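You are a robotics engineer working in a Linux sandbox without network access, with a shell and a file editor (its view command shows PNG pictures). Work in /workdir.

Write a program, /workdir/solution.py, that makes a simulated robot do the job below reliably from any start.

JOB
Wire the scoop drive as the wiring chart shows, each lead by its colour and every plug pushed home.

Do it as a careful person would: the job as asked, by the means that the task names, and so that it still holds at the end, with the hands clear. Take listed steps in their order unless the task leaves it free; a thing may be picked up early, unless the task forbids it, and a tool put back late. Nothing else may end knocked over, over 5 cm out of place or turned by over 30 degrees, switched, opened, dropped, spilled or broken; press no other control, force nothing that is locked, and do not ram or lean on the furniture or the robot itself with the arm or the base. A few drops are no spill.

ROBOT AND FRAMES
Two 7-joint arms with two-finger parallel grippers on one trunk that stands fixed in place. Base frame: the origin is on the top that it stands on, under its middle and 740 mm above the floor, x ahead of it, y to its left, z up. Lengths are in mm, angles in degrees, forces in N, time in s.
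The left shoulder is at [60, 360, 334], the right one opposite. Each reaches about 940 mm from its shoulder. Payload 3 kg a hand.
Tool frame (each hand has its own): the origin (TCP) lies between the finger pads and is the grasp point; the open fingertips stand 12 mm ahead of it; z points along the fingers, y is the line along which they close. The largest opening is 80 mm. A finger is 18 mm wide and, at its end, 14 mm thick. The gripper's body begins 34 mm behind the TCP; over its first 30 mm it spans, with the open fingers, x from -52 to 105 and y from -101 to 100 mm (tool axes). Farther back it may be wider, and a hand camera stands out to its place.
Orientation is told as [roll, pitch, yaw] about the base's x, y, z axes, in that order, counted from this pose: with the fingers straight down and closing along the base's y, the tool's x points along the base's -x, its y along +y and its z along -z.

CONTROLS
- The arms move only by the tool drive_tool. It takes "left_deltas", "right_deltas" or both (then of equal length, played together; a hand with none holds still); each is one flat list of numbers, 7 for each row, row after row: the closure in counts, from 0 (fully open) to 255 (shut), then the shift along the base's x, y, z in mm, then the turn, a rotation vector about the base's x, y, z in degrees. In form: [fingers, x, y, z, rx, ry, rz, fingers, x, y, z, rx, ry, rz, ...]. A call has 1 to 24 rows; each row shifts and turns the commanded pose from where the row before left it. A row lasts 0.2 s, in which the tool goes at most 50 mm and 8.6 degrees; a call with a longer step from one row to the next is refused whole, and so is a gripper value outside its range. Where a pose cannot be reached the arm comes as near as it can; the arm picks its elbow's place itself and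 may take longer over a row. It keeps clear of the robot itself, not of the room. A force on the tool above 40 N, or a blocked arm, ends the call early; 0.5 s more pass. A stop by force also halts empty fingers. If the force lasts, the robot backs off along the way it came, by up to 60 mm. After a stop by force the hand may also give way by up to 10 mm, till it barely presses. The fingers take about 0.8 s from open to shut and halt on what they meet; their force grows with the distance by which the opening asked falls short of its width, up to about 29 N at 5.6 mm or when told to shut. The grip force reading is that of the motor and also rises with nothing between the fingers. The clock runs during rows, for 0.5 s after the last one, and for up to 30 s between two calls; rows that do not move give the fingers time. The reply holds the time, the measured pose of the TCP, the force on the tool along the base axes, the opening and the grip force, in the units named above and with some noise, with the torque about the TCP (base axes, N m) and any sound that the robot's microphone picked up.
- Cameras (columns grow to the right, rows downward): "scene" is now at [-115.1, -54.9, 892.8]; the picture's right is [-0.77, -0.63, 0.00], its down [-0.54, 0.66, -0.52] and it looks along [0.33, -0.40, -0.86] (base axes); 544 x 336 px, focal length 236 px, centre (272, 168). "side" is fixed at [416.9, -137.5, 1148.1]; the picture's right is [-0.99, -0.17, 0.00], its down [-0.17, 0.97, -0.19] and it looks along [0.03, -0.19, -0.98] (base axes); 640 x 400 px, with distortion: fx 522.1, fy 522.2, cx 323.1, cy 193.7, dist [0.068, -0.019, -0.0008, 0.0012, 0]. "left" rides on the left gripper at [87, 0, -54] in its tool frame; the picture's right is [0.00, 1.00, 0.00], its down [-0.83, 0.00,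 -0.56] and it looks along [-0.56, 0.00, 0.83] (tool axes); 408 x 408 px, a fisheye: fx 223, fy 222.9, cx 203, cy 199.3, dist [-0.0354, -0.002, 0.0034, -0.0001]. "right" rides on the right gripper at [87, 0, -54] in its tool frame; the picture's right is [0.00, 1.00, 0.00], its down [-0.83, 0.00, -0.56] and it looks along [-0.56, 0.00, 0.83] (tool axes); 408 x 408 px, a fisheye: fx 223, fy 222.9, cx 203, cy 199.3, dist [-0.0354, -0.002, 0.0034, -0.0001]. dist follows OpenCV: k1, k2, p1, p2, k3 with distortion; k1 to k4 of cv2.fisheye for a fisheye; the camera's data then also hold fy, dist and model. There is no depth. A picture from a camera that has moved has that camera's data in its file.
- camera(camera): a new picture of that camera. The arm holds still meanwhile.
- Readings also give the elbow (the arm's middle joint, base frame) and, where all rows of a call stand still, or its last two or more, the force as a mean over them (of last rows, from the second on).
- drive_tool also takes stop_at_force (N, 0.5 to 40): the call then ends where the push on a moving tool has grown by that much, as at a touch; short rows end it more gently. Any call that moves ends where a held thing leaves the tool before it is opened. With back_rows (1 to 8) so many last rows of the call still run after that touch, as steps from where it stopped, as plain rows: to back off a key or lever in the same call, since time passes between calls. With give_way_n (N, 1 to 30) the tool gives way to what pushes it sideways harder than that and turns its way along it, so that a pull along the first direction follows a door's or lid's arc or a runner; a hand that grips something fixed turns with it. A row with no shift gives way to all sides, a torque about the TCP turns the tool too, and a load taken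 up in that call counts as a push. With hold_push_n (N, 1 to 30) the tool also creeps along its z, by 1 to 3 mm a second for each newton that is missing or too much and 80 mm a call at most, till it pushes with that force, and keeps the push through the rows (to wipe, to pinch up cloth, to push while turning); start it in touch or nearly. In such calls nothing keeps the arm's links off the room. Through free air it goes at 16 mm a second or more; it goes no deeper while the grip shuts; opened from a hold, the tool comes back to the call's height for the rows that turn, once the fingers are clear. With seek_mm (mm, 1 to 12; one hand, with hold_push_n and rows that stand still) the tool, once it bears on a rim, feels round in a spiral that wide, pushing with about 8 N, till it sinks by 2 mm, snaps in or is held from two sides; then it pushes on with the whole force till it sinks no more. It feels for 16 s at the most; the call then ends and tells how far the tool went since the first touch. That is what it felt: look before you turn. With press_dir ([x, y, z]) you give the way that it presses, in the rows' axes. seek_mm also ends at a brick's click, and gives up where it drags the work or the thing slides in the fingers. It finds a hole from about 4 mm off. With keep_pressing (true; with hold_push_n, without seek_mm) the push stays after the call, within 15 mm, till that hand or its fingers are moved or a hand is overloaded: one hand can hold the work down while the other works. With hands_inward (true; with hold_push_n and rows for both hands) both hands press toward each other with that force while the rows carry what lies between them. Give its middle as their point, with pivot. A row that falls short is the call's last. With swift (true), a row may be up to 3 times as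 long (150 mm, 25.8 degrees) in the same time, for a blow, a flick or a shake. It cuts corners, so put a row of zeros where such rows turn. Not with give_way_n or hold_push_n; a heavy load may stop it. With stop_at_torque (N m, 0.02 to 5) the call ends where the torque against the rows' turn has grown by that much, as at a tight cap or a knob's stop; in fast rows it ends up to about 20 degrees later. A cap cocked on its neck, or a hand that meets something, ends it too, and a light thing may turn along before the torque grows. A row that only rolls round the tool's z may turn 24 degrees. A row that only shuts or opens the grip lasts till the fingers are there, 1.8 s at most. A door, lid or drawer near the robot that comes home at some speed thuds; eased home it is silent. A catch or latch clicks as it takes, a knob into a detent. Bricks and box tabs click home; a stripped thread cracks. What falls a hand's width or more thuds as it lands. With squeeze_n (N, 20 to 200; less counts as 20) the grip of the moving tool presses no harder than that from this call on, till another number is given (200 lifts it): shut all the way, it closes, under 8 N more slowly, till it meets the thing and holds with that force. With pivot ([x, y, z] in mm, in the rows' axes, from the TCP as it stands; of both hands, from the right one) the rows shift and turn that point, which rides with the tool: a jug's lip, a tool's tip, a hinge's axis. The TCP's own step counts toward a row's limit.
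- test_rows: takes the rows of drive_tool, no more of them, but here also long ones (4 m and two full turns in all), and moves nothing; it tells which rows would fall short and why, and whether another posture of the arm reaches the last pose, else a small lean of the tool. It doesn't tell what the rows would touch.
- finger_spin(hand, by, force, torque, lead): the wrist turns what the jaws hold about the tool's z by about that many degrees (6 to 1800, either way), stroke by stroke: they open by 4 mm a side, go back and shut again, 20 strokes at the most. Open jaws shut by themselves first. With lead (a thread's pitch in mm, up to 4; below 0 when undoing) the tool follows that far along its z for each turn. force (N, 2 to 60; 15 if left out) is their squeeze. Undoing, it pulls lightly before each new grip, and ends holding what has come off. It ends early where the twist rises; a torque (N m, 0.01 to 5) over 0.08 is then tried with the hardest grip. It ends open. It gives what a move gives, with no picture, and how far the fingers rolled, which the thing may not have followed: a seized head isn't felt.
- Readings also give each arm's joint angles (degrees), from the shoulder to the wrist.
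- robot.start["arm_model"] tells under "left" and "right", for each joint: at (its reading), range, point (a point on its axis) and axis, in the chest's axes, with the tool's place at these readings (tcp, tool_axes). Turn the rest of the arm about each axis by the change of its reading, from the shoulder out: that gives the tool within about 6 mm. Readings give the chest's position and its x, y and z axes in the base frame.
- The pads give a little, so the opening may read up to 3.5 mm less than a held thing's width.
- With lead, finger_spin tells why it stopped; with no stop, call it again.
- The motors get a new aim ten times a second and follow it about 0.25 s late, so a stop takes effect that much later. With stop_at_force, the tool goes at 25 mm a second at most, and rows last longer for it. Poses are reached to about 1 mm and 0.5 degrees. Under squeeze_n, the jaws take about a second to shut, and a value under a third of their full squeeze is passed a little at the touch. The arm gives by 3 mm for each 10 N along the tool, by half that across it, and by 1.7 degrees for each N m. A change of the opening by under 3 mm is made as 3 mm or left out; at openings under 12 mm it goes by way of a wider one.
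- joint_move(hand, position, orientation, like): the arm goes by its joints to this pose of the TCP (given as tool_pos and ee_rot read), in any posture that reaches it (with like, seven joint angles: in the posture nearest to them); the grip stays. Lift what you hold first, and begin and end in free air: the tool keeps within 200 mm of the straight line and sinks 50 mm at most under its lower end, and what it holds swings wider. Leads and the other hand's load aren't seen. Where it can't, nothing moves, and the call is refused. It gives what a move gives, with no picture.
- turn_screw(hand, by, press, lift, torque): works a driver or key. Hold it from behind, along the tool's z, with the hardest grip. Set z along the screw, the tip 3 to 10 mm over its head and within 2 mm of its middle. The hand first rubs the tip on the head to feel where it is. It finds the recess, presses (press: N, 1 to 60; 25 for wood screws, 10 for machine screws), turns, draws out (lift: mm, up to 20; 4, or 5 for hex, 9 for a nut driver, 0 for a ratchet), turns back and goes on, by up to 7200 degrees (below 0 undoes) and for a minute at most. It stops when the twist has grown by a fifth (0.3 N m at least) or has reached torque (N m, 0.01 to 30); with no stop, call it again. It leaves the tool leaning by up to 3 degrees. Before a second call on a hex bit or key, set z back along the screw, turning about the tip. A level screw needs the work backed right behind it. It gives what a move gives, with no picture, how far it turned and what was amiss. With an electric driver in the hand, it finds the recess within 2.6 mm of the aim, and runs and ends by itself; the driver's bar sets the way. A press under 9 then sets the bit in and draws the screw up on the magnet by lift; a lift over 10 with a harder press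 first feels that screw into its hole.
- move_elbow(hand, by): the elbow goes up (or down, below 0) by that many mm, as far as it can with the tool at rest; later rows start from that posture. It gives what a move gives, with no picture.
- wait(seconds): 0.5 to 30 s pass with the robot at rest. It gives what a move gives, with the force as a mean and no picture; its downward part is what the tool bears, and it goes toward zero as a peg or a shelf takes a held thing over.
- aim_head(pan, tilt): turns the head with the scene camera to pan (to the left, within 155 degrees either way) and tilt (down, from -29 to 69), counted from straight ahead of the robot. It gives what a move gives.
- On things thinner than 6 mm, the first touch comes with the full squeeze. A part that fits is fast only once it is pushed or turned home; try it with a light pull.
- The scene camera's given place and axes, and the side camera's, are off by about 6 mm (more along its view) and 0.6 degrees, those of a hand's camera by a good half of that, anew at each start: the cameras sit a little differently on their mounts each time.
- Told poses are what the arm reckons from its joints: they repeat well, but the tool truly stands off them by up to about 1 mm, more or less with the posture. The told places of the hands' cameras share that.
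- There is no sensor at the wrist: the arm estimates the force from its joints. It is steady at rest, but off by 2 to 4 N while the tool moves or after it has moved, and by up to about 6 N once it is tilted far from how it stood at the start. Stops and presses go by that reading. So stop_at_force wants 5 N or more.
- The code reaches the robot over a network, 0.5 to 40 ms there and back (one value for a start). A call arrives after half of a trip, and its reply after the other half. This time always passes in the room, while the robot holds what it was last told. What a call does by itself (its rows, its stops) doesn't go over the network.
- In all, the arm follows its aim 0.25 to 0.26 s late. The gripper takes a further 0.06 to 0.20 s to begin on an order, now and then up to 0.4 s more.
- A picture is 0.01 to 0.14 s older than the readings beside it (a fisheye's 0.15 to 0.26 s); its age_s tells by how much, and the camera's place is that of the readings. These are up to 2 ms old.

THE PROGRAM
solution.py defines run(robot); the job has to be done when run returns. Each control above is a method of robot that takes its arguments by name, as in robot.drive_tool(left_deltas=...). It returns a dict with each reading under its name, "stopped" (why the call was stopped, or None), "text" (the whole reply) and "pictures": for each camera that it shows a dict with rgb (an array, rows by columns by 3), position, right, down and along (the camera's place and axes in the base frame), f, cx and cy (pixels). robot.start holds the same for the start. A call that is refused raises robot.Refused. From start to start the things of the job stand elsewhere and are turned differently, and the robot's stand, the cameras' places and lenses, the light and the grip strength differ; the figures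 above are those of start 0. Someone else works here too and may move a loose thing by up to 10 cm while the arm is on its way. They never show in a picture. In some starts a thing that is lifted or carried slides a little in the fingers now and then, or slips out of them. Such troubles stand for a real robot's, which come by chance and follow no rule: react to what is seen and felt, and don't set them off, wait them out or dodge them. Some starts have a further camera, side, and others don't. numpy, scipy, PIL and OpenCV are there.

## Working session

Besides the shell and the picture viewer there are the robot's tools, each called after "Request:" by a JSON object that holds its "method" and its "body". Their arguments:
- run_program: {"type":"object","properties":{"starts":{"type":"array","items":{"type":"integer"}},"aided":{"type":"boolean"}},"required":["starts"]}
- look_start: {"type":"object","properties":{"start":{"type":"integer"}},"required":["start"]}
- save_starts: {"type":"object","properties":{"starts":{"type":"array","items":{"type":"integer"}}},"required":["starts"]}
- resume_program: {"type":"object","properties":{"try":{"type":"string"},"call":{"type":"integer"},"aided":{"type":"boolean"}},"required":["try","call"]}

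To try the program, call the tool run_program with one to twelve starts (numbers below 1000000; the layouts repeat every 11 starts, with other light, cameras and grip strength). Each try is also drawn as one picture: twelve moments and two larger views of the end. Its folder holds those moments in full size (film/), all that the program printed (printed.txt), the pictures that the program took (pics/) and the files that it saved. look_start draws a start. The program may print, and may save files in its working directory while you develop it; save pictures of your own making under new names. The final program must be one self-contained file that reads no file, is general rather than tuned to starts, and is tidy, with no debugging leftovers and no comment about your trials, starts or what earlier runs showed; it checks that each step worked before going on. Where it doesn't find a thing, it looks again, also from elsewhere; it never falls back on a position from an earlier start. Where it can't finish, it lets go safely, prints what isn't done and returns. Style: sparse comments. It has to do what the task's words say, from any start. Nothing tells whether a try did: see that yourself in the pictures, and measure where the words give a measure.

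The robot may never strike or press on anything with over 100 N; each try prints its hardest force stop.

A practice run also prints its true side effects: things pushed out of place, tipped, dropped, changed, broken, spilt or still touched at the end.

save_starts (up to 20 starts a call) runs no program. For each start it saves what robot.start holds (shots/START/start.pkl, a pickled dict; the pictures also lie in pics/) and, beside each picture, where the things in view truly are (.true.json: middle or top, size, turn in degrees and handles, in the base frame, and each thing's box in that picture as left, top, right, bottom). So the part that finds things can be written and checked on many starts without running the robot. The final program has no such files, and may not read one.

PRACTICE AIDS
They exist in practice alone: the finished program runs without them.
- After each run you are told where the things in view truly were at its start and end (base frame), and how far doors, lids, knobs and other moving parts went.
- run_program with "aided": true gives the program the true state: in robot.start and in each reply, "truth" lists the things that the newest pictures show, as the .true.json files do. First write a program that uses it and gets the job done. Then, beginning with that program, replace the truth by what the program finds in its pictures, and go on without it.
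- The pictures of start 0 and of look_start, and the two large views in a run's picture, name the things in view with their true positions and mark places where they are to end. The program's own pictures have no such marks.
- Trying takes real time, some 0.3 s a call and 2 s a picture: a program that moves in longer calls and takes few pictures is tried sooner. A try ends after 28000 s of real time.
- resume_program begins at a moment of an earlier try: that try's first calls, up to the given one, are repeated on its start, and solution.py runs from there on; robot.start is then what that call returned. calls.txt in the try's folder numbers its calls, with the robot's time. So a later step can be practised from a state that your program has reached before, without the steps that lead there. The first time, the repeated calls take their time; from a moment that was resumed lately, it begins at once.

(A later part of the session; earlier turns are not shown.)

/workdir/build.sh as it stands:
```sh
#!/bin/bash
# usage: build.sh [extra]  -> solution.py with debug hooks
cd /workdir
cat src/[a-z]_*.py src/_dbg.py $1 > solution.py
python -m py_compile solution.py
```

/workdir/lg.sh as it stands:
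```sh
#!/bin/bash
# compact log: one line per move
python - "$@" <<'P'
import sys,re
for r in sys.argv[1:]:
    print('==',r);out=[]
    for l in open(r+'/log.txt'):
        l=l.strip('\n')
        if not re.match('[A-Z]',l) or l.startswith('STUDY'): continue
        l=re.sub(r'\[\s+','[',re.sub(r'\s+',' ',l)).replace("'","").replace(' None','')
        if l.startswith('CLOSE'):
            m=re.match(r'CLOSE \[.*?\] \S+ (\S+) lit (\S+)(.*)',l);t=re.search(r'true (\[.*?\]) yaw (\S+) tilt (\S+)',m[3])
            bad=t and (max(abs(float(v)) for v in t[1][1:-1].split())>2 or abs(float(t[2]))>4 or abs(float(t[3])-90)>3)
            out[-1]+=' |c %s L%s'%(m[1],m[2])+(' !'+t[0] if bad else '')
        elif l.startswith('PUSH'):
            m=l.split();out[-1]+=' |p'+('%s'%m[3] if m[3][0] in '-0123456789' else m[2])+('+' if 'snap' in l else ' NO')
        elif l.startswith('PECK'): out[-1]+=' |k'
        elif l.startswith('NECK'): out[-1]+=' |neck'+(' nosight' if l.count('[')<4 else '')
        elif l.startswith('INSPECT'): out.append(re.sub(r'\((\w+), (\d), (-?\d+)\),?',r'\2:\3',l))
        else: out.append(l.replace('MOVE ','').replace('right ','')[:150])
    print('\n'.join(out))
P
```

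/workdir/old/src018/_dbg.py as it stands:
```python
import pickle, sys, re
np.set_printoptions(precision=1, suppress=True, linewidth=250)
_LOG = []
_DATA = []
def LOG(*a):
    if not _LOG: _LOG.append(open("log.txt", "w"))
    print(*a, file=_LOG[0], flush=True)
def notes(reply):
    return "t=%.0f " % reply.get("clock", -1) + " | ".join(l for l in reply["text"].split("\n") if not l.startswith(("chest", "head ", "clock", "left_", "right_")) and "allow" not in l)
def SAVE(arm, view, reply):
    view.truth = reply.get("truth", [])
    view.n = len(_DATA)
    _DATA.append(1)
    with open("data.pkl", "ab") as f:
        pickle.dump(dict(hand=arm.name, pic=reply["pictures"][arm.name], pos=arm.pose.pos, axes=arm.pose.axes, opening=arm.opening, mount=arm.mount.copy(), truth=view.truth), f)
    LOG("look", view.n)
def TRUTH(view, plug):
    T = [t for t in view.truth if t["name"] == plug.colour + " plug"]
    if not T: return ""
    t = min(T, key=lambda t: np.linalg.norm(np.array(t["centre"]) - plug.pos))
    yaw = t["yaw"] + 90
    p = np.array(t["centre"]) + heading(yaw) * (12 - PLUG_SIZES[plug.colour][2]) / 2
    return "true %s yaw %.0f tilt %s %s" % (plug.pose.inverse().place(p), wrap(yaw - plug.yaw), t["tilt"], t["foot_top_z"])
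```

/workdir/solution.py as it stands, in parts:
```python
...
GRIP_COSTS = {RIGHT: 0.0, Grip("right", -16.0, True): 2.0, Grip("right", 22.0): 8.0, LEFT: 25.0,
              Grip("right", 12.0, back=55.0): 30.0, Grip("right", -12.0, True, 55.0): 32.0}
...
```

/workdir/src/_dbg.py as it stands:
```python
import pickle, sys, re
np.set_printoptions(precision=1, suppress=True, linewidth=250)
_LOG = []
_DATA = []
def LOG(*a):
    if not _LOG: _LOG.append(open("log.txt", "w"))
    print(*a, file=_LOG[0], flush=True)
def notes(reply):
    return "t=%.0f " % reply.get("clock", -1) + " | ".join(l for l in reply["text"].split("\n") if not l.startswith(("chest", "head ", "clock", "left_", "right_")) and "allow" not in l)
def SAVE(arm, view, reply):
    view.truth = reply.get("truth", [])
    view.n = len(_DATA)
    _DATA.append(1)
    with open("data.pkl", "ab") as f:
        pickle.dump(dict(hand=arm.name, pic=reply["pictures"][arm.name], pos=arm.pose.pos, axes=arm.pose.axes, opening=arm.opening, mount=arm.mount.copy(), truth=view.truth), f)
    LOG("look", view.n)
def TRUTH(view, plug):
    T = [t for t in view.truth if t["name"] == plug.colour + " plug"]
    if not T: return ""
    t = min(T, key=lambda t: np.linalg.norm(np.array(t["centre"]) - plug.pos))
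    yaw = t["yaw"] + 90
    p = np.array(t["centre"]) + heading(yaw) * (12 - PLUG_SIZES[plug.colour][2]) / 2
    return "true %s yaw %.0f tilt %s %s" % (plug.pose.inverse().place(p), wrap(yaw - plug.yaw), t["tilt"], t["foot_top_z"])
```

```bash
cd /workdir && cat src/f_job.py
```

```text
# ---------------------------------------------------------------- the job

SURVEY, TRAVEL, CARRY = 240.0, 110.0, 75.0
LEFT_HOME, LEFT_GATE = tool([450, 150, 480], 0), tool([300, -60, 420], -60)
RIGHT_WAY_OUT = tool([450, -450, 330], 0), tool([210, -730, 380], -68), tool([-170, -688, 400], -125)
# The round neck behind the body can be held with the hand rolled, which lengthens the reach.
NECK_AXES = frame(0.0, 10.0, -18.0) @ TOOL_DOWN
NECK_GRIP = Pose(np.array([-24.0, 0.0, 0.0]) - 6.0 * NECK_AXES[:, 2], NECK_AXES)
# A plug that rests in a socket's mouth sags, and a push tips the hand, by these angles.
SAG, WRIST_GIVE = 4.5, {"left": 2.5, "right": 1.5}
ARM_GIVE = 0.2  # mm per newton
MOST_MOVES, POOR_VALUE = 50, -80.0


class Setback(Exception):
    """A step did not work; the leads are looked at again."""


class Job:
    def __init__(self, robot):
        self.left, self.right = Arm(robot, "left"), Arm(robot, "right")
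        self.arm = self.right
        self.row, self.planner, self.sockets = None, None, []
        self.in_hand, self.way_back = None, None
        self.detours, self.setbacks = Counter(), []

    # ---- arms

    def go(self, *poses, **options):
        if not self.arm.move(*poses, **options):
            raise Setback(self.arm.reply["stopped"] or "the arm fell short")

    def rise(self, z=TRAVEL):
        if self.arm.pose.pos[2] < z - 2.0:
            self.arm.move(self.arm.pose.at_height(z))

    def lower(self, pose, tolerance):
        """Go down gently. The force reading jumps when the elbow swings, so a stop is tried again."""
        for _ in range(3):
            height = self.arm.pose.pos[2]
            self.arm.move(pose, stop_at_force=12)
            if self.arm.is_at(pose, tolerance):
                return
            if height - self.arm.pose.pos[2] < 2.0:
                break
        self.arm.move(self.arm.pose.shifted(10.0 * UP))
        raise Setback("something is in the fingers' way")

    def view_from(self, pose, **options):
        self.rise()
        self.arm.move(pose, rest=2, **options)
        return self.arm.look()

    def calibrate_camera(self, pose):
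        self.rise()
        self.arm.move(pose)
        views = []
        for opening in (80.0, 23.0):
            self.arm.move(rest=6, opening=opening)
            views.append(self.arm.look())
        return calibrate(views)

    def use(self, hand):
        """Only one arm works at a time; the other waits out of its way."""
        if hand == self.arm.name:
            return
        if hand == "left":
            self.rise(SURVEY)
            self.right.move(RIGHT_WAY_OUT[0])
            for pose in RIGHT_WAY_OUT[1:]:
                self.right.jump(pose) or self.right.move(pose)
            self.arm = self.left
            self.left.move(LEFT_GATE, tool(self.row.point(300, 110, SURVEY), -90, -10))
            if not self.left.mount.any():
                self.calibrate_camera(tool(self.row.point(330, 120, 70), -90, -10))
        else:
            self.rise()
            self.left.move(tool(self.row.point(300, 60, 350), -60), LEFT_GATE, LEFT_HOME)
            self.left.straighten()
            self.arm = self.right
            for pose in RIGHT_WAY_OUT[1::-1]:
                self.right.jump(pose) or self.right.move(pose)

    # ---- looking

    def study(self):
        """Find the row of modules and its sockets, and read the chart."""
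        self.left.move(self.left.pose.at_height(440), LEFT_HOME)
        for shift in (0.0, 30.0, -25.0):
            high = [self.view_from(tool([x + shift, -330, SURVEY], 90, -10, roll), opening=80.0)
                    for x, roll in ((780, 5), (550, 0), (380, 20))]
            row = find_row(high)
            low = [self.view_from(tool(row.point(x + shift, 70, 100), 90, 25, roll))
                   for x, roll in ((380, 20), (460, 0), (620, 0), (780, 0))]
            chart = read_chart(self.view_from(tool(row.point(500 + shift, 120, 270 - shift), 90, 38)), row)
            self.right.mount[:] = 0.0
            places = find_sockets(high + low, row, self.calibrate_camera(tool(row.point(600 + shift, 170, 70), 90, -10)))
            LOG("STUDY", row, chart, places if places is None else places[:, [0, 2]].T, self.right.mount)
            if chart and places is not None:
                break
        else:
            return False
        row.depth = table_depth(high, row)
        self.row = row
        for colour, terminals in sorted(chart.items(), key=lambda item: item[1]):
            west, east = (Socket(colour, places[k], places[k] - BEND_GAP * row.inward) for k in terminals)
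            west.twin, east.twin = east, west
            self.sockets += [west, east]
        return True

    def survey(self, effort):
        """Map the table; with more effort from lower down, then with the left hand too."""
        views = []
        if effort >= 2:
            self.use("left")
            views += [self.view_from(tool(self.row.point(x, 100, 220), -90, -10), opening=0.0) for x in (330, 230)]
        self.use("right")
        stations = ((740, SURVEY, 5), (430, SURVEY, 10)) if effort == 0 else \
            ((820, 170, -12), (680, 170, 0), (540, 170, 0), (400, 170, 20))
        for x, z, roll in stations:
            views.append(self.view_from(tool(self.row.point(x, 170, z), 90, -10, roll), opening=0.0))
            if z == SURVEY:
                self.arm.straighten()
        self.planner = Planner(Plan(views, self.row), self.sockets)

    def popped(self):
        return "pop" in self.left.heard | self.right.heard

    def inspect(self):
        """Look at every socket; gives those whose plug is in but may not be home, and how far it stands out."""
        row, popped = self.row, self.popped()
        self.left.heard.clear()
        self.right.heard.clear()
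        self.use("right")
        views = [self.view_from(tool(row.point(x, 60, TRAVEL), 90, 5, roll), opening=80.0)
                 for x, roll in ((380, 20), (460, 0), (620, 0), (780, 0))]
        shorts = {}
        for socket in self.sockets:
            near = sorted(views, key=lambda v: (not v.shows(socket.pos), span(v.place - socket.pos)))[:2]
            home = Pose(socket.pos - BODY_HALF * row.inward, frame(row.yaw))
            plug = fit_plug(near, socket.colour, home, IN_SOCKET, (1.5, 1.0, 0.4))
            empty = any(sight_socket(view, row, *socket.pos[::2]) is not None for view in near)
            LOG("  seen", socket.colour, "%.1f %.2f" % (row.gap(plug.pos) - BODY_HALF, plug.score), empty)
            if plug.score > (0.2 if socket.filled else 0.3):
                shorts[socket] = row.gap(plug.pos) - BODY_HALF
            elif socket.filled and (empty or popped):
                socket.filled, socket.twin.doubtful = False, True
        usual = np.median([0.0, *shorts.values()])
        for socket, short in shorts.items():
            socket.doubtful |= not socket.filled or (short - usual > 4.5 and not socket.mendings)
        if popped and not any(s.doubtful for s in self.sockets):
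            for socket in sorted(shorts, key=shorts.get)[-2:]:
                socket.doubtful = True
        for socket in self.sockets:
            socket.doubtful &= socket.filled or socket in shorts
        LOG("INSPECT", popped, [(s.colour[:3], int(s.filled), round(shorts.get(s, -99) - usual)) for s in self.sockets])
        return {s: max(shorts.get(s, usual) - usual, 0.0) for s in self.sockets if s.doubtful and s.mendings < 3}

    # ---- handling

    def look_closely(self, plug, hold):
        """Find the plug again from just above it."""
        self.go((plug.pose @ hold).at_height(TRAVEL), opening=PLUG_SIZES[plug.colour][0] + 18.0, rest=2)
        view = self.arm.look()
        seen = fit_plug([view], plug.colour, plug.pose, steps=(1.5, 1.5, 0.6, 0.25))
        LOG("CLOSE", seen.pos - plug.pos, "%.0f %.2f lit %.1f" % (wrap(seen.yaw - plug.yaw), seen.score, self.planner.litter(plug.colour, plug.pos)), TRUTH(view, seen))
        if seen.score < 0.33:
            raise Setback("the plug is not where it was")
        return seen

    def pick(self, plug, grip):
        self.use(grip.hand)
        self.rise()
        colour, width = plug.colour, PLUG_SIZES[plug.colour][0]
        if grip.back:
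            hold, opening, closed = grip.tool(colour, UNDER_CABLES), 20.0, (4.0, 3.0)
            self.go((plug.pose @ hold).at_height(TRAVEL), opening=opening)
        else:
            bare = grip is not LEFT and self.planner.litter(colour, plug.pos) < 1.5
            hold, opening, closed = grip.tool(colour, OVER_TABLE if bare else OVER_CABLES), width + 8.0, (width - 1.0, 1.5)
            plug = self.look_closely(plug, hold)
        self.go((plug.pose @ hold).shifted(22.0 * UP), opening=opening)
        self.lower(plug.pose @ hold, 3.0)
        self.close_on(*closed)
        self.in_hand, self.way_back = hold.inverse(), (colour, plug.pos, plug.yaw)

    def close_on(self, width, tolerance):
        self.arm.move(rest=5, opening=0.0)
        if abs(self.arm.opening - width) > tolerance:
            self.in_hand = None
            raise Setback("the fingers did not close on the plug")

    def holding(self, pose):
        """The tool's pose that brings the held plug to this one."""
        return pose @ self.in_hand.inverse()

    def carry(self, *poses, step=25.0, **options):
        opening = self.arm.opening
        arrived = self.arm.move(*poses, step=step, **options)
        if self.arm.opening < max(opening - 3.0, 0.8):
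            self.in_hand = None
            raise Setback("the plug slipped out")
        if not arrived:
            raise Setback(self.arm.reply["stopped"] or "the arm fell short")

    def release(self):
        self.arm.move(rest=3, opening=min(self.arm.opening + 9.0, 80.0))
        self.in_hand = None

    def lay_down(self, colour, spot, yaw):
        rest = self.holding(lying(colour, spot, yaw))
        self.carry(self.arm.pose.at_height(max(CARRY, self.arm.pose.pos[2])), rest.at_height(CARRY),
                   rest.shifted(16.0 * UP))
        self.arm.move(rest.shifted(1.5 * UP), stop_at_force=10)
        self.release()
        self.rise()

    def relocate(self, move):
        self.pick(move.plug, move.grip)
        self.lay_down(move.plug.colour, move.spot, move.yaw)

    def rake(self, move):
        """Push the plug over the table with the fingertips."""
        self.use("right")
        row, x = self.row, move.plug.pos[0]
        start, end = rake_stroke(row, move.plug, row.gap(move.spot))
        roll = np.interp(x, (330.0, 420.0, 820.0, 900.0), (14.0, 0.0, 0.0, -18.0))
        opening = 10.0 if abs(roll) < 5.0 else 0.0
        tips = box((-9, 9), (-14 - opening / 2, 14 + opening / 2), [12])

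        def fingers_at(gap):
            pose = tool(row.point(x, gap), 90, np.interp(gap, (44.0, 88.0), (26.0, 10.0)), roll)
            return pose.at_height(2.0 - pose.place(tips)[:, 2].min())

        self.rise()
        self.go(fingers_at(start).at_height(TRAVEL), fingers_at(start).shifted(25.0 * UP), opening=opening)
        self.lower(fingers_at(start), 6.0)
        self.go(*(fingers_at(g) for g in np.linspace(start, end, 2 + int(abs(end - start) / 9.0))[1:]))
        self.arm.move(fingers_at(end + 6.0 * np.sign(start - end)).shifted(20.0 * UP))
        self.arm.move(rest=2, opening=30.0)

    # ---- plugging in

    def seat(self, socket, short=0.0, roll=0.0, pitch=0.0):
        """The tool's pose with the held plug that far short of home."""
        axes = frame(self.row.yaw, pitch, roll)
        return self.holding(Pose(socket.pos - (BODY_HALF + short) * axes[:, 0], axes))

    def short_of_home(self):
        return self.row.gap((self.arm.pose @ self.in_hand).pos) - BODY_HALF

    def way_along(self, socket, choices):
        """The path along the faces and then down for the first (short, roll, pitch) in reach, and its angles."""
        aside = np.clip(450.0 - socket.pos[0], -130.0, 130.0) * heading(self.row.yaw - 90)
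        for short, *angles in choices:
            near = self.seat(socket, short, *angles)
            path = near.shifted(aside).at_height(TRAVEL), near.at_height(TRAVEL), near.shifted(20.0 * UP), near
            if self.arm.reaches(*path):
                return path, angles
        raise Setback("the socket is out of reach")

    def approach(self, socket):
        """Bring the nose before the socket; gives the plug's roll and pitch there."""
        nose, angles = PLUG_SIZES[socket.colour][2], (0.0, WRIST_GIVE[socket.grip.hand])
        path = self.seat(socket, 80.0).at_height(CARRY), self.seat(socket, nose + 16.0, *angles)
        if socket.grip is LEFT and not self.arm.reaches(*path):
            path, angles = self.way_along(socket, [(nose + 14, *angles), (nose + 7, *angles), (nose + 6, 12, 1),
                                                   (nose + 5, 20, 0), (nose + 4, 20, 0), (nose + 4, 26, 0)])
        self.carry(*path[:-1])
        self.carry(path[-1], step=12.0, rest=1)
        LOG("ANGLES" if angles[0] else "angles", angles)
        return angles

    def push(self, force, **options):
        """Push the held plug straight at the socket; tells whether it snapped in."""
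        reply = self.arm.drive(self.arm.still(10), hold_push_n=force, press_dir=self.row.inward.tolist(), **options)
        LOG("PUSH", force, options.get("seek_mm"), "%.1f" % self.short_of_home(), notes(reply)[:110])
        if not options and not reply["stopped"]:
            self.arm.move(self.arm.pose.shifted(-ARM_GIVE * force * self.row.inward))
        return "snap" in sounds(reply)

    def back_out(self, socket, room=4.0):
        way = self.short_of_home() - PLUG_SIZES[socket.colour][2] - room
        clear = self.arm.pose.shifted(way * self.row.inward)
        self.arm.move(clear, step=6.0)
        self.carry(clear, step=6.0)

    def regrip(self, socket, roll):
        """Let go of a plug that sticks askew in the socket's mouth, take it again as it sags, and level it."""
        short = max(self.short_of_home() + 1.0, 5.0)
        self.arm.move(rest=4, opening=self.arm.opening + 5.0)
        self.in_hand = socket.hold.inverse()
        self.arm.move(self.seat(socket, short, roll, SAG))
        self.close_on(PLUG_SIZES[socket.colour][0], 3.0)
        self.arm.move(self.seat(socket, short + 0.5, roll), rest=2)

    def square_up(self, roll, pitch):
        """A hand that the search has turned aside wedges the plug just short of home."""
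        held = self.arm.pose @ self.in_hand
        if abs(wrap(bearing(held.axes[:, 0]) - self.row.yaw)) > 1.2:
            self.arm.move(self.holding(Pose(held.pos, frame(self.row.yaw, pitch, roll))))
            self.push(24.0)

    def feel_in(self, socket, roll, pitch):
        nose = PLUG_SIZES[socket.colour][2]
        for search in (4, 8):
            self.carry(self.seat(socket, nose + 3.0, roll, pitch), step=12.0)
            if self.push(26.0, seek_mm=search):
                return self.square_up(roll, pitch)
            if self.arm.reply["stopped"] and self.short_of_home() < nose - 3.5:
                self.regrip(socket, roll)
                if self.push(30.0):
                    return
            self.back_out(socket)
        raise Setback("the plug did not click home")

    def peck_in(self, socket, aim):
        """Try straight thrusts round the aim: a plug that is held by its neck turns if it is dragged."""
        nose = PLUG_SIZES[socket.colour][2]
        for across, up in ((0, 0), (1.5, 0), (-1.5, 0), (0, 1.8), (0, -1.8), (2, 1.8), (-2, 1.8), (2, -1.8), (-2, -1.8)):
            offset = aim - socket.pos + across * heading(self.row.yaw - 90) + up * UP
            self.carry(self.seat(socket, nose + 4.0).shifted(offset), step=8.0, rest=1)
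            self.arm.move(self.seat(socket, nose - 6.0).shifted(offset), step=2.0, stop_at_force=7)
            LOG("PECK", self.arm.pose.pos - self.seat(socket).pos)
            if self.short_of_home() < nose - 1.0 and self.push(24.0):
                return
            self.back_out(socket)
        raise Setback("the plug did not click home")

    def take_by_neck(self, socket):
        """For a socket at the end of the reach: rest the plug in its twin, grip anew and bring it over."""
        arm, row, rest, nose = self.arm, self.row, socket.twin, PLUG_SIZES[socket.colour][2]
        if rest.filled:
            raise Setback("the socket is out of reach")
        self.approach(rest)
        self.carry(self.seat(rest, nose + 3.0), step=12.0)
        self.push(8.0, seek_mm=4)
        resting = Pose((arm.pose @ self.in_hand).pos, frame(row.yaw))
        if self.short_of_home() > nose - 5.0:
            raise Setback("the plug did not go in")
        arm.move(rest=4, opening=arm.opening + 13.0)
        self.in_hand = None
        self.go(arm.pose.shifted(-21.0 * row.inward), resting @ NECK_GRIP, step=10.0)
        self.close_on(6.5, 2.5)
        self.in_hand = NECK_GRIP.inverse()
        self.back_out(rest, room=26.0)
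        aim = socket.pos + resting.pos + row.gap(resting.pos) * row.inward - rest.pos
        first = sight_socket(arm.look(), row, *rest.pos[::2], bare=0.0)
        self.carry(self.seat(rest, 70.0).at_height(CARRY), self.seat(socket, 70.0).at_height(CARRY),
                   self.seat(socket, nose + 26.0), rest=2)
        second = sight_socket(arm.look(), row, *socket.pos[::2], bare=0.0)
        if first is not None and second is not None:
            aim += (second - socket.pos) - (first - rest.pos)
        LOG("NECK", resting.pos, first, second, aim)
        return aim

    def leave_seated(self, socket):
        socket.filled, socket.doubtful = True, False
        self.release()
        self.arm.move(self.arm.pose.shifted(30.0 * UP - 10.0 * self.row.inward))

    def is_in_reach(self, socket):
        """Whether the held plug can be brought home, if need be after a change of the arm's posture."""
        path = self.seat(socket, 80.0).at_height(CARRY), self.seat(socket, -3.0)
        if self.arm.reaches(*path):
            return True
        self.carry(self.seat(socket.twin, 90.0).at_height(TRAVEL))
        self.arm.straighten()
        return self.arm.reaches(*path)

    def insert(self, move):
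        socket, colour = move.socket, move.socket.colour
        self.pick(move.plug, move.grip)
        self.carry(self.arm.pose.at_height(CARRY), self.holding(lying(colour, move.spot, move.yaw)).at_height(CARRY))
        self.way_back = (colour, *self.planner.resting_place(socket, move.other))
        if socket.grip is LEFT or self.is_in_reach(socket):
            self.feel_in(socket, *self.approach(socket))
        else:
            self.peck_in(socket, self.take_by_neck(socket))
        self.leave_seated(socket)

    def reseat(self, socket, short):
        """Take hold of a plug that stands in its socket and push it home, drawing it first if need be."""
        colour, width = socket.colour, PLUG_SIZES[socket.colour][0]
        hold = NECK_GRIP if socket.is_far else socket.hold
        self.use(socket.grip.hand)
        self.rise()
        self.in_hand = hold.inverse()
        try:
            path, angles = self.way_along(socket, [(short, roll, 0) for roll in (0, 12, 20, 26)])
        finally:
            self.in_hand = None
        self.go(*path[:-1], opening=width + 14.0)
        self.lower(path[-1], 3.0)
        self.close_on(*((6.5, 2.5) if socket.is_far else (width, 4.0)))
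        self.in_hand = hold.inverse()
        self.way_back = (colour, *self.planner.resting_place(socket))
        if not self.push(28.0) and not (socket.filled and socket.is_far):
            socket.filled = False
            self.back_out(socket)
            self.peck_in(socket, socket.pos) if socket.is_far else self.feel_in(socket, *angles)
        self.leave_seated(socket)

    # ---- the whole

    def let_go(self):
        """After a setback: lay down what is still held and get clear."""
        try:
            if self.in_hand is not None:
                if self.row.gap(self.arm.pose.pos) < 35.0 and self.arm.pose.pos[2] < CARRY - 5.0:
                    self.arm.move(self.arm.pose.shifted(-15.0 * self.row.inward), step=6.0)
                self.rise()
                self.lay_down(*self.way_back)
        except Setback as why:
            LOG("SETBACK in let_go", why)
        if self.arm.pose.pos[2] < TRAVEL - 2.0 or self.in_hand is not None:
            self.release()
        self.rise()

    def choose(self):
        """Shut no plug in; finish a lead that is begun; else make room for raking; else take the next."""
        planner, options = self.planner, []
        for order, colour in enumerate(planner.ends):
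            moves = []
            for move in planner.moves(colour):
                tries = sum(move.is_like(failed) for failed in self.setbacks)
                move.value += 10.0 * self.detours[colour] * (move.kind == "insert") - 40.0 * tries
                if tries < 3:
                    moves.append(move)
            LOG("  ", colour, [(m.kind[:3], m.plug.pos[0].round().item(), round(m.value)) for m in moves])
            for place, move in enumerate(sorted(moves, key=lambda move: -move.value)):
                if place == 0 or planner.makes_room(move) or planner.frees(move):
                    rank = (self.detours[colour] // 6 + (move.value < POOR_VALUE), planner.buried(move),
                            not move.socket.twin.filled, not planner.makes_room(move), order, place)
                    options.append((rank, move))
        return min(options)[1] if options else None

    def attempt(self, action, *arguments):
        try:
            action(*arguments)
        except Setback as why:
            LOG("SETBACK", why, self.arm.pose.pos, self.arm.opening, self.arm.joints.round())
            self.let_go()
            return False
        return True

    def mend(self):
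        """Check the sockets and push home what stands out, till nothing more is found."""
        while doubtful := self.inspect():
            for socket, short in doubtful.items():
                LOG("RESEAT", socket.colour, socket.pos[0].round(), short)
                socket.mendings += 1
                self.attempt(self.reseat, socket, short)
                self.arm.heard.clear()

    def wire(self):
        effort = 0
        for _ in range(MOST_MOVES):
            if effort or self.popped() or all(s.filled for s in self.sockets):
                self.mend()
                if all(s.filled for s in self.sockets):
                    return
            self.survey(effort)
            move = self.choose()
            if move is None:
                effort += 1
                if effort > 2:
                    return
                continue
            effort, colour = 0, move.plug.colour
            LOG("MOVE", move.kind, colour, "(%.0f,%.0f,%.0f)" % (move.plug.pos[0], self.row.gap(move.plug.pos), move.plug.yaw), move.grip and move.grip.hand + "R" * move.grip.reverse + "F" * (move.grip.lean > 20) + "C" * (move.grip.back > 0), "s%.0f via (%.0f,%.0f,%.0f) v%.0f" % (move.socket.pos[0], move.spot[0], self.row.gap(move.spot), move.yaw, move.value), move.other and "-> (%.0f,%.0f,%.0f)" % (move.other.pos[0], self.row.gap(move.other.pos), move.other.yaw))
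            done = self.attempt(getattr(self, move.kind), move)
            self.detours[colour] = 0 if done and move.kind == "insert" else self.detours[colour] + 1
            if not done:
                self.setbacks.append(move)
        self.mend()


def run(robot):
    job = Job(robot)
    if not job.study():
        print("Not done: the sockets or the wiring chart could not be made out.")
        return
    job.wire()
    job.use("right")
    job.rise(SURVEY)
    missing = [s.colour for s in job.sockets if s.doubtful or not s.filled]
    LOG("END", missing, notes(job.arm.reply))
    if missing:
        print("Not done: plugs that are not home:", ", ".join(missing))
```

```bash
cd /workdir && cat > x7.py <<'E'
for _g in GRIP_COSTS:
    if _g.back: GRIP_COSTS[_g] -= 40.0
E
./build.sh x7.py && tail -5 solution.py && ./lg.sh runs/027_start18 | head -60
```

```text
    yaw = t["yaw"] + 90
    p = np.array(t["centre"]) + heading(yaw) * (12 - PLUG_SIZES[plug.colour][2]) / 2
    return "true %s yaw %.0f tilt %s %s" % (plug.pose.inverse().place(p), wrap(yaw - plug.yaw), t["tilt"], t["foot_top_z"])
for _g in GRIP_COSTS:
    if _g.back: GRIP_COSTS[_g] -= 40.0
== runs/027_start18
relocate black (443,112,178) s464 via (408,168,185) v8 |c 0.81 L1.0
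relocate red (510,269,-4) s251 via (612,120,17) v-19 |c 0.72 L15.5 !true [3.6 -1.8 0.5] yaw -3 tilt 90
insert red (314,211,-164) leftR s138 via (314,211,196) v39 -> (365,141,6) |c 0.80 L1.0 !true [3.4 -1.8 1.5] yaw -1 tilt 85 |p8.4 NO |p4.6+
insert red (370,161,13) leftR s251 via (370,161,13) v7 |c 0.72 L17.6 !true [1.1 -3. 0.5] yaw -1 tilt 90 |p2.5+
rake green (844,47,-1) s728 via (844,156,0) v-69
rake green (470,39,178) s515 via (470,120,0) v-62
insert black (405,170,-172) s464 via (384,156,183) v39 -> (735,138,12) |c 0.83 L1.0 !true [2.4 0.2 0. ] yaw 0 tilt 90 |p3.2+
insert black (749,135,12) s661 via (749,135,12) v29 |c 0.88 L1.4 |p2.4+
insert green (819,142,-32) s728 via (852,204,-12) v6 -> (502,128,170) |c 0.69 L1.9 !true [3.4 -1.4 0.5] yaw 0 tilt 90 |p2.2+
insert blue (723,266,-6) s840 via (780,120,13) v28 -> (479,200,173) |c 0.74 L2.7 !true [3.2 -1.4 0. ] yaw -1 tilt 90 |p2.1+
insert blue (491,221,-177) s564 via (491,221,183) v30 |c 0.67 L0.3 !true [2.4 1. 0. ] yaw -0 tilt 90 |p2.2+
insert green (473,118,142) s515 via (473,118,142) v-99 |c 0.59 L21.5
SETBACK something is in the fingers way [476.1 -267.7 26.3] 25.0 [28. 23. -14. 142. 34. 27. -161.]
insert green (473,118,143) s515 via (473,118,143) v-126 |c 0.60 L19.4
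SETBACK something is in the fingers way [477.3 -267.6 26.2] 25.0 [10. 22. 2. 143. 20. 24. -151.]
relocate green (473,118,143) rightR s515 via (444,180,177) v-147 |c 0.53 L16.3
SETBACK something is in the fingers way [472.3 -264.1 22.8] 25.0 [33. 25. -25. 146. -70. 1. 118.]
insert green (473,118,143) s515 via (473,118,143) v-145 |c 0.56 L18.4 !true [2.1 -0.7 0.5] yaw 0 tilt 90
SETBACK something is in the fingers way [477.3 -267.7 26.3] 25.0 [3. 22. 8. 143. 14. 23. -147.]
relocate green (473,118,143) rightF s515 via (444,180,177) v-151 |c 0.59 L12.9
SETBACK something is in the fingers way [477.7 -268.4 27.1] 25.0 [17. 25. -7. 137. 30. 38. -161.]
relocate green (473,118,144) rightR s515 via (444,180,177) v-185 |c 0.57 L12.2
SETBACK something is in the fingers way [472.2 -262.6 21.8] 25.1 [39. 27. -30. 146. -69. -1. 118.]
relocate orange (480,149,-27) s414 via (840,204,-12) v-113 |c 0.67 L13.4 !true [3.3 -1.5 0.5] yaw 1 tilt 90
SETBACK something is in the fingers way [475.5 -293. 24.6] 21.0 [13. 24. -12. 146. -73. 1. 101.]
relocate orange (480,148,-26) rightR s414 via (732,240,340) v-116 |c 0.57 L12.6 !true [3. -0.4 0.5] yaw 1 tilt 90
SETBACK the fingers did not close on the plug [481.3 -297.1 21.1] 16.3 [7. 24. -0. 140. 18. 30. -164.]
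relocate orange (480,148,-27) rightF s414 via (840,204,-12) v-122 |c 0.66 L14.4 !true [4.3 -1.1 0.5] yaw 1 tilt 90
SETBACK something is in the fingers way [472.7 -291.9 25.2] 21.1 [61. 36. -49. 155. -35. -19. 82.]
relocate orange (480,149,-27) s414 via (840,204,-12) v-154 |c 0.67 L16.7 !true [3.8 -1.2 0.5] yaw 1 tilt 90
SETBACK something is in the fingers way [475. -292.4 24.4] 21.0 [21. 24. -20. 148. -63. -2. 94.]
relocate orange (481,149,-26) rightR s414 via (720,240,340) v-160 |c 0.59 L19.7 !true [4.5 -0.6 0.5] yaw 1 tilt 90
insert orange (429,129,158) s317 via (348,168,158) v77 -> (532,192,-10) |c 0.65 L2.9 |p4.4+
insert orange (502,240,-30) s414 via (502,240,-30) v30 |c 0.66 L0.7 !true [3.3 -1.1 0.5] yaw 0 tilt 90 |p2.9+
relocate green (465,125,154) leftR s515 via (444,144,168) v-62 |c 0.74 L2.0 !true [2.1 -1.4 0.5] yaw 0 tilt 90
insert green (443,146,168) s515 via (443,146,168) v97 |c 0.62 L3.8 !true [2.1 0.8 0.5] yaw 1 tilt 90 |p3.9+
INSPECT False [1:0 1:1 1:1 1:0 1:0 1:0 1:0 1:0 1:0 1:0]
END [] t=754 stops so far: 2, the hardest at 40 N
```

Request:
{"method": "run_program", "body": {"starts": [18,4], "aided": true}}

```text
start 18: the program ran to its end; ended at 533 s after 301 calls; force stops 0; side effects: none; picture: runs/028_start18/film.png
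truly, at the start (base frame, mm): red lead middle [355.0, -390.0, 5.0]; red plug middle [199.0, -375.0, 7.0], turned 82.0 degrees; red plug middle [510.0, -418.0, 7.0], turned -98.0 degrees; orange lead middle [341.0, -207.0, 3.0]; orange plug middle [185.0, -192.0, 7.0], turned 85.0 degrees; orange plug middle [497.0, -222.0, 7.0], turned -95.0 degrees; black lead middle [624.0, -271.0, 3.0]; black plug middle [441.0, -259.0, 6.0], turned 86.0 degrees; black plug middle [806.0, -284.0, 6.0], turned -94.0 degrees; green lead middle [657.0, -191.0, 3.0]; green plug middle [471.0, -187.0, 6.0], turned 89.0 degrees; green plug middle [844.0, -195.0, 6.0], turned -91.0 degrees; blue lead middle [494.0, -401.0, 3.0]; blue plug middle [266.0, -386.0, 7.0], turned 86.0 degrees; blue plug middle [722.0, -415.0, 7.0], turned -94.0 degrees; wiring chart middle [490.0, 34.0, 140.0], turned 0.0 degrees
truly, at the end (base frame, mm): red lead middle [209.0, -248.0, 29.0]; red plug middle [140.0, -165.0, 35.0], turned 0.0 degrees; red plug middle [252.0, -164.0, 34.0], turned 0.0 degrees; orange lead middle [357.0, -248.0, 25.0]; orange plug middle [318.0, -164.0, 34.0], turned 0.0 degrees; orange plug middle [415.0, -164.0, 34.0], turned 0.0 degrees; black lead middle [569.0, -249.0, 18.0]; black plug middle [465.0, -163.0, 34.0], turned 0.0 degrees; black plug middle [662.0, -163.0, 34.0], turned 0.0 degrees; green lead middle [616.0, -249.0, 20.0]; green plug middle [515.0, -164.0, 34.0], turned 0.0 degrees; green plug middle [728.0, -164.0, 34.0], turned 0.0 degrees; blue lead middle [707.0, -263.0, 17.0]; blue plug middle [565.0, -162.0, 34.0], turned 0.0 degrees; blue plug middle [840.0, -162.0, 34.0], turned 0.0 degrees; wiring chart middle [490.0, 34.0, 140.0], turned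 0.0 degrees
truly, parts that move: stapler arm turns from 0 (shut) to 9 (open) degrees: -0 at the start, -0 to -0 on the way, -0 at the end

start 4: the program ran to its end; ended at 661 s after 366 calls; force stops 0; side effects: none; picture: runs/028_start4/film.png
truly, at the start (base frame, mm): red lead middle [155.0, -218.0, 3.0]; red plug middle [-1.0, -204.0, 7.0], turned 85.0 degrees; red plug middle [311.0, -232.0, 7.0], turned -95.0 degrees; orange lead middle [295.0, -206.0, 3.0]; orange plug middle [140.0, -182.0, 7.0], turned 81.0 degrees; orange plug middle [450.0, -229.0, 7.0], turned -99.0 degrees; black lead middle [706.0, -210.0, 3.0]; black plug middle [524.0, -214.0, 6.0], turned 91.0 degrees; black plug middle [889.0, -206.0, 6.0], turned -89.0 degrees; green lead middle [645.0, -357.0, 4.0]; green plug middle [463.0, -321.0, 6.0], turned 80.0 degrees; green plug middle [825.0, -402.0, 6.0], turned -105.0 degrees; blue lead middle [444.0, -360.0, 3.0]; blue plug middle [219.0, -398.0, 7.0], turned 101.0 degrees; blue plug middle [663.0, -304.0, 7.0], turned -74.0 degrees; wiring chart middle [490.0, 34.0, 140.0], turned 0.0 degrees
truly, at the end (base frame, mm): red lead middle [206.0, -247.0, 28.0]; red plug middle [140.0, -164.0, 34.0], turned 0.0 degrees; red plug middle [252.0, -164.0, 35.0], turned 0.0 degrees; orange lead middle [360.0, -248.0, 23.0]; orange plug middle [319.0, -165.0, 34.0], turned 1.0 degrees; orange plug middle [415.0, -164.0, 34.0], turned 0.0 degrees; black lead middle [569.0, -249.0, 18.0]; black plug middle [465.0, -163.0, 34.0], turned 0.0 degrees; black plug middle [662.0, -163.0, 34.0], turned 0.0 degrees; green lead middle [616.0, -249.0, 21.0]; green plug middle [515.0, -164.0, 34.0], turned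 0.0 degrees; green plug middle [728.0, -164.0, 34.0], turned 0.0 degrees; blue lead middle [707.0, -263.0, 17.0]; blue plug middle [565.0, -162.0, 34.0], turned 0.0 degrees; blue plug middle [840.0, -162.0, 34.0], turned 0.0 degrees; wiring chart middle [490.0, 34.0, 140.0], turned 0.0 degrees
truly, parts that move: stapler arm turns from 0 (shut) to 9 (open) degrees: -0 at the start, -0 to -0 on the way, -0 at the end
```

```bash
cd /workdir && ./lg.sh runs/028_start18 runs/028_start4
```

```text
== runs/028_start18
relocate black (442,112,176) rightC s464 via (408,168,185) v18
relocate red (509,268,-8) rightC s252 via (612,120,17) v-11
insert red (308,203,-168) leftR s139 via (308,203,192) v39 -> (366,138,7) |c 0.78 L1.6 !true [3.5 -0.9 1.5] yaw -0 tilt 85 |p3.4+
insert red (369,165,14) leftR s252 via (369,165,14) v12 |c 0.72 L13.8 |p2.1+
rake green (470,40,178) s514 via (470,120,0) v-70
relocate orange (480,141,-14) rightC s415 via (876,204,-12) v2
insert orange (574,144,163) s318 via (396,228,163) v26 -> (536,182,-7) |c 0.57 L10.3 !true [2.7 0.9 0.5] yaw 1 tilt 88 |p4.1+
insert orange (495,249,-30) s415 via (495,249,-30) v15 |c 0.69 L12.3 !true [3.7 -1. 0.5] yaw 1 tilt 90 |p2.8+
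insert black (770,135,6) s661 via (720,132,6) v39 -> (415,161,177) |c 0.89 L0.7 !true [3.6 -1.1 0. ] yaw -0 tilt 90 |p1.7+
insert black (388,172,177) s464 via (388,172,177) v29 |c 0.83 L1.1 !true [2.9 0.1 0. ] yaw -0 tilt 90 |p3.8+
insert green (472,124,-174) s514 via (504,120,186) v-11 -> (793,57,37) |c 0.62 L3.0 !true [2.9 0.4 0.5] yaw -0 tilt 90 |p2.7+
relocate green (791,84,32) rightC s727 via (792,144,12) v13
insert green (793,148,12) s727 via (793,148,12) v39 |c 0.70 L2.9 !true [2.6 -1.9 0.5] yaw 0 tilt 90 |p1.2+
insert blue (730,267,0) s839 via (768,132,12) v28 -> (478,200,173) |c 0.75 L1.9 !true [3.1 -1.6 0. ] yaw 1 tilt 90 |p2.3+
insert blue (492,224,-177) s564 via (492,224,183) v30 |c 0.66 L0.5 !true [2.6 0.5 0. ] yaw -0 tilt 90 |p2.4+
INSPECT False [1:1 1:1 1:2 1:0 1:-1 1:0 1:1 1:0 1:0 1:0]
END [] t=533 
== runs/028_start4
relocate green (463,170,170) rightC s516 via (360,120,164) v6
rake red (309,80,-4) s252 via (309,120,0) v-27
relocate red (301,122,-23) rightR s252 via (684,240,341) v-22 |c 0.60 L1.9 !true [3.7 0.6 0.5] yaw -1 tilt 90
insert red (388,144,161) leftR s141 via (300,156,161) v29 -> (363,167,-3) |c 0.71 L15.7 !true [2.1 -0.4 0.5] yaw -0 tilt 89 |p2.8+
insert red (350,220,-22) leftR s252 via (350,220,-22) v15 |c 0.64 L12.1 !true [2.4 -2. 0.5] yaw -1 tilt 89 |p2.2+
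rake orange (452,78,-9) s416 via (452,120,0) v-24
relocate orange (439,122,-29) s416 via (876,204,-13) v-3 |c 0.72 L2.7
insert orange (573,132,170) s319 via (360,204,170) v37 -> (538,175,-5) |c 0.59 L0.0 !true [0.6 -1.2 2.5] yaw 1 tilt 80 |p7.0 NO |p6.7 NO
SETBACK the plug did not click home [318.2 -180.7 43.8] 12.3 [20. 13. 24. 160. 88. 3. -134.]
insert orange (322,141,168) s319 via (336,120,165) v45 -> (538,176,-5) |c 0.66 L0.3 !true [2.3 -0. 0.5] yaw 1 tilt 90 |p5.7 NO |p3.9+
insert orange (551,190,-9) s416 via (551,190,-9) v3 |c 0.73 L19.9 |p-0.6+
rake black (527,63,-176) s466 via (527,144,0) v-29
insert black (539,146,-152) s466 via (372,204,196) v1 -> (709,105,19) |c 0.82 L1.4 |p1.8+
relocate black (744,77,29) rightC s663 via (744,144,11) v19
insert black (745,143,6) s663 via (745,143,6) v39 |c 0.87 L1.4 !true [-1.5 1.2 2. ] yaw -1 tilt 80 |p5.5 NO |p-0.9+
insert green (705,224,-6) s729 via (780,240,-6) v36 -> (444,139,166) |c 0.72 L3.2 |p1.2+
insert green (435,147,173) s516 via (435,147,173) v29 |c 0.63 L2.1 !true [2.9 -0.7 0.5] yaw 1 tilt 90 |p3.6+
insert blue (660,150,10) s841 via (660,150,12) v29 -> (478,192,171) |c 0.76 L1.8 |p-1.2+
insert blue (495,234,-173) s566 via (495,234,187) v29 |c 0.67 L1.7 !true [2.4 -0.7 0. ] yaw -0 tilt 90 |p3.2+
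INSPECT False [1:-1 1:-1 1:3 1:0 1:0 1:0 1:1 1:0 1:0 1:0]
END [] t=661 
```

```bash
cd /workdir && ./build.sh && rm -f v/surveys.pkl && df -h . | tail -1
```

```text
/dev/vda        252G  3.3G   78G   4% /
```

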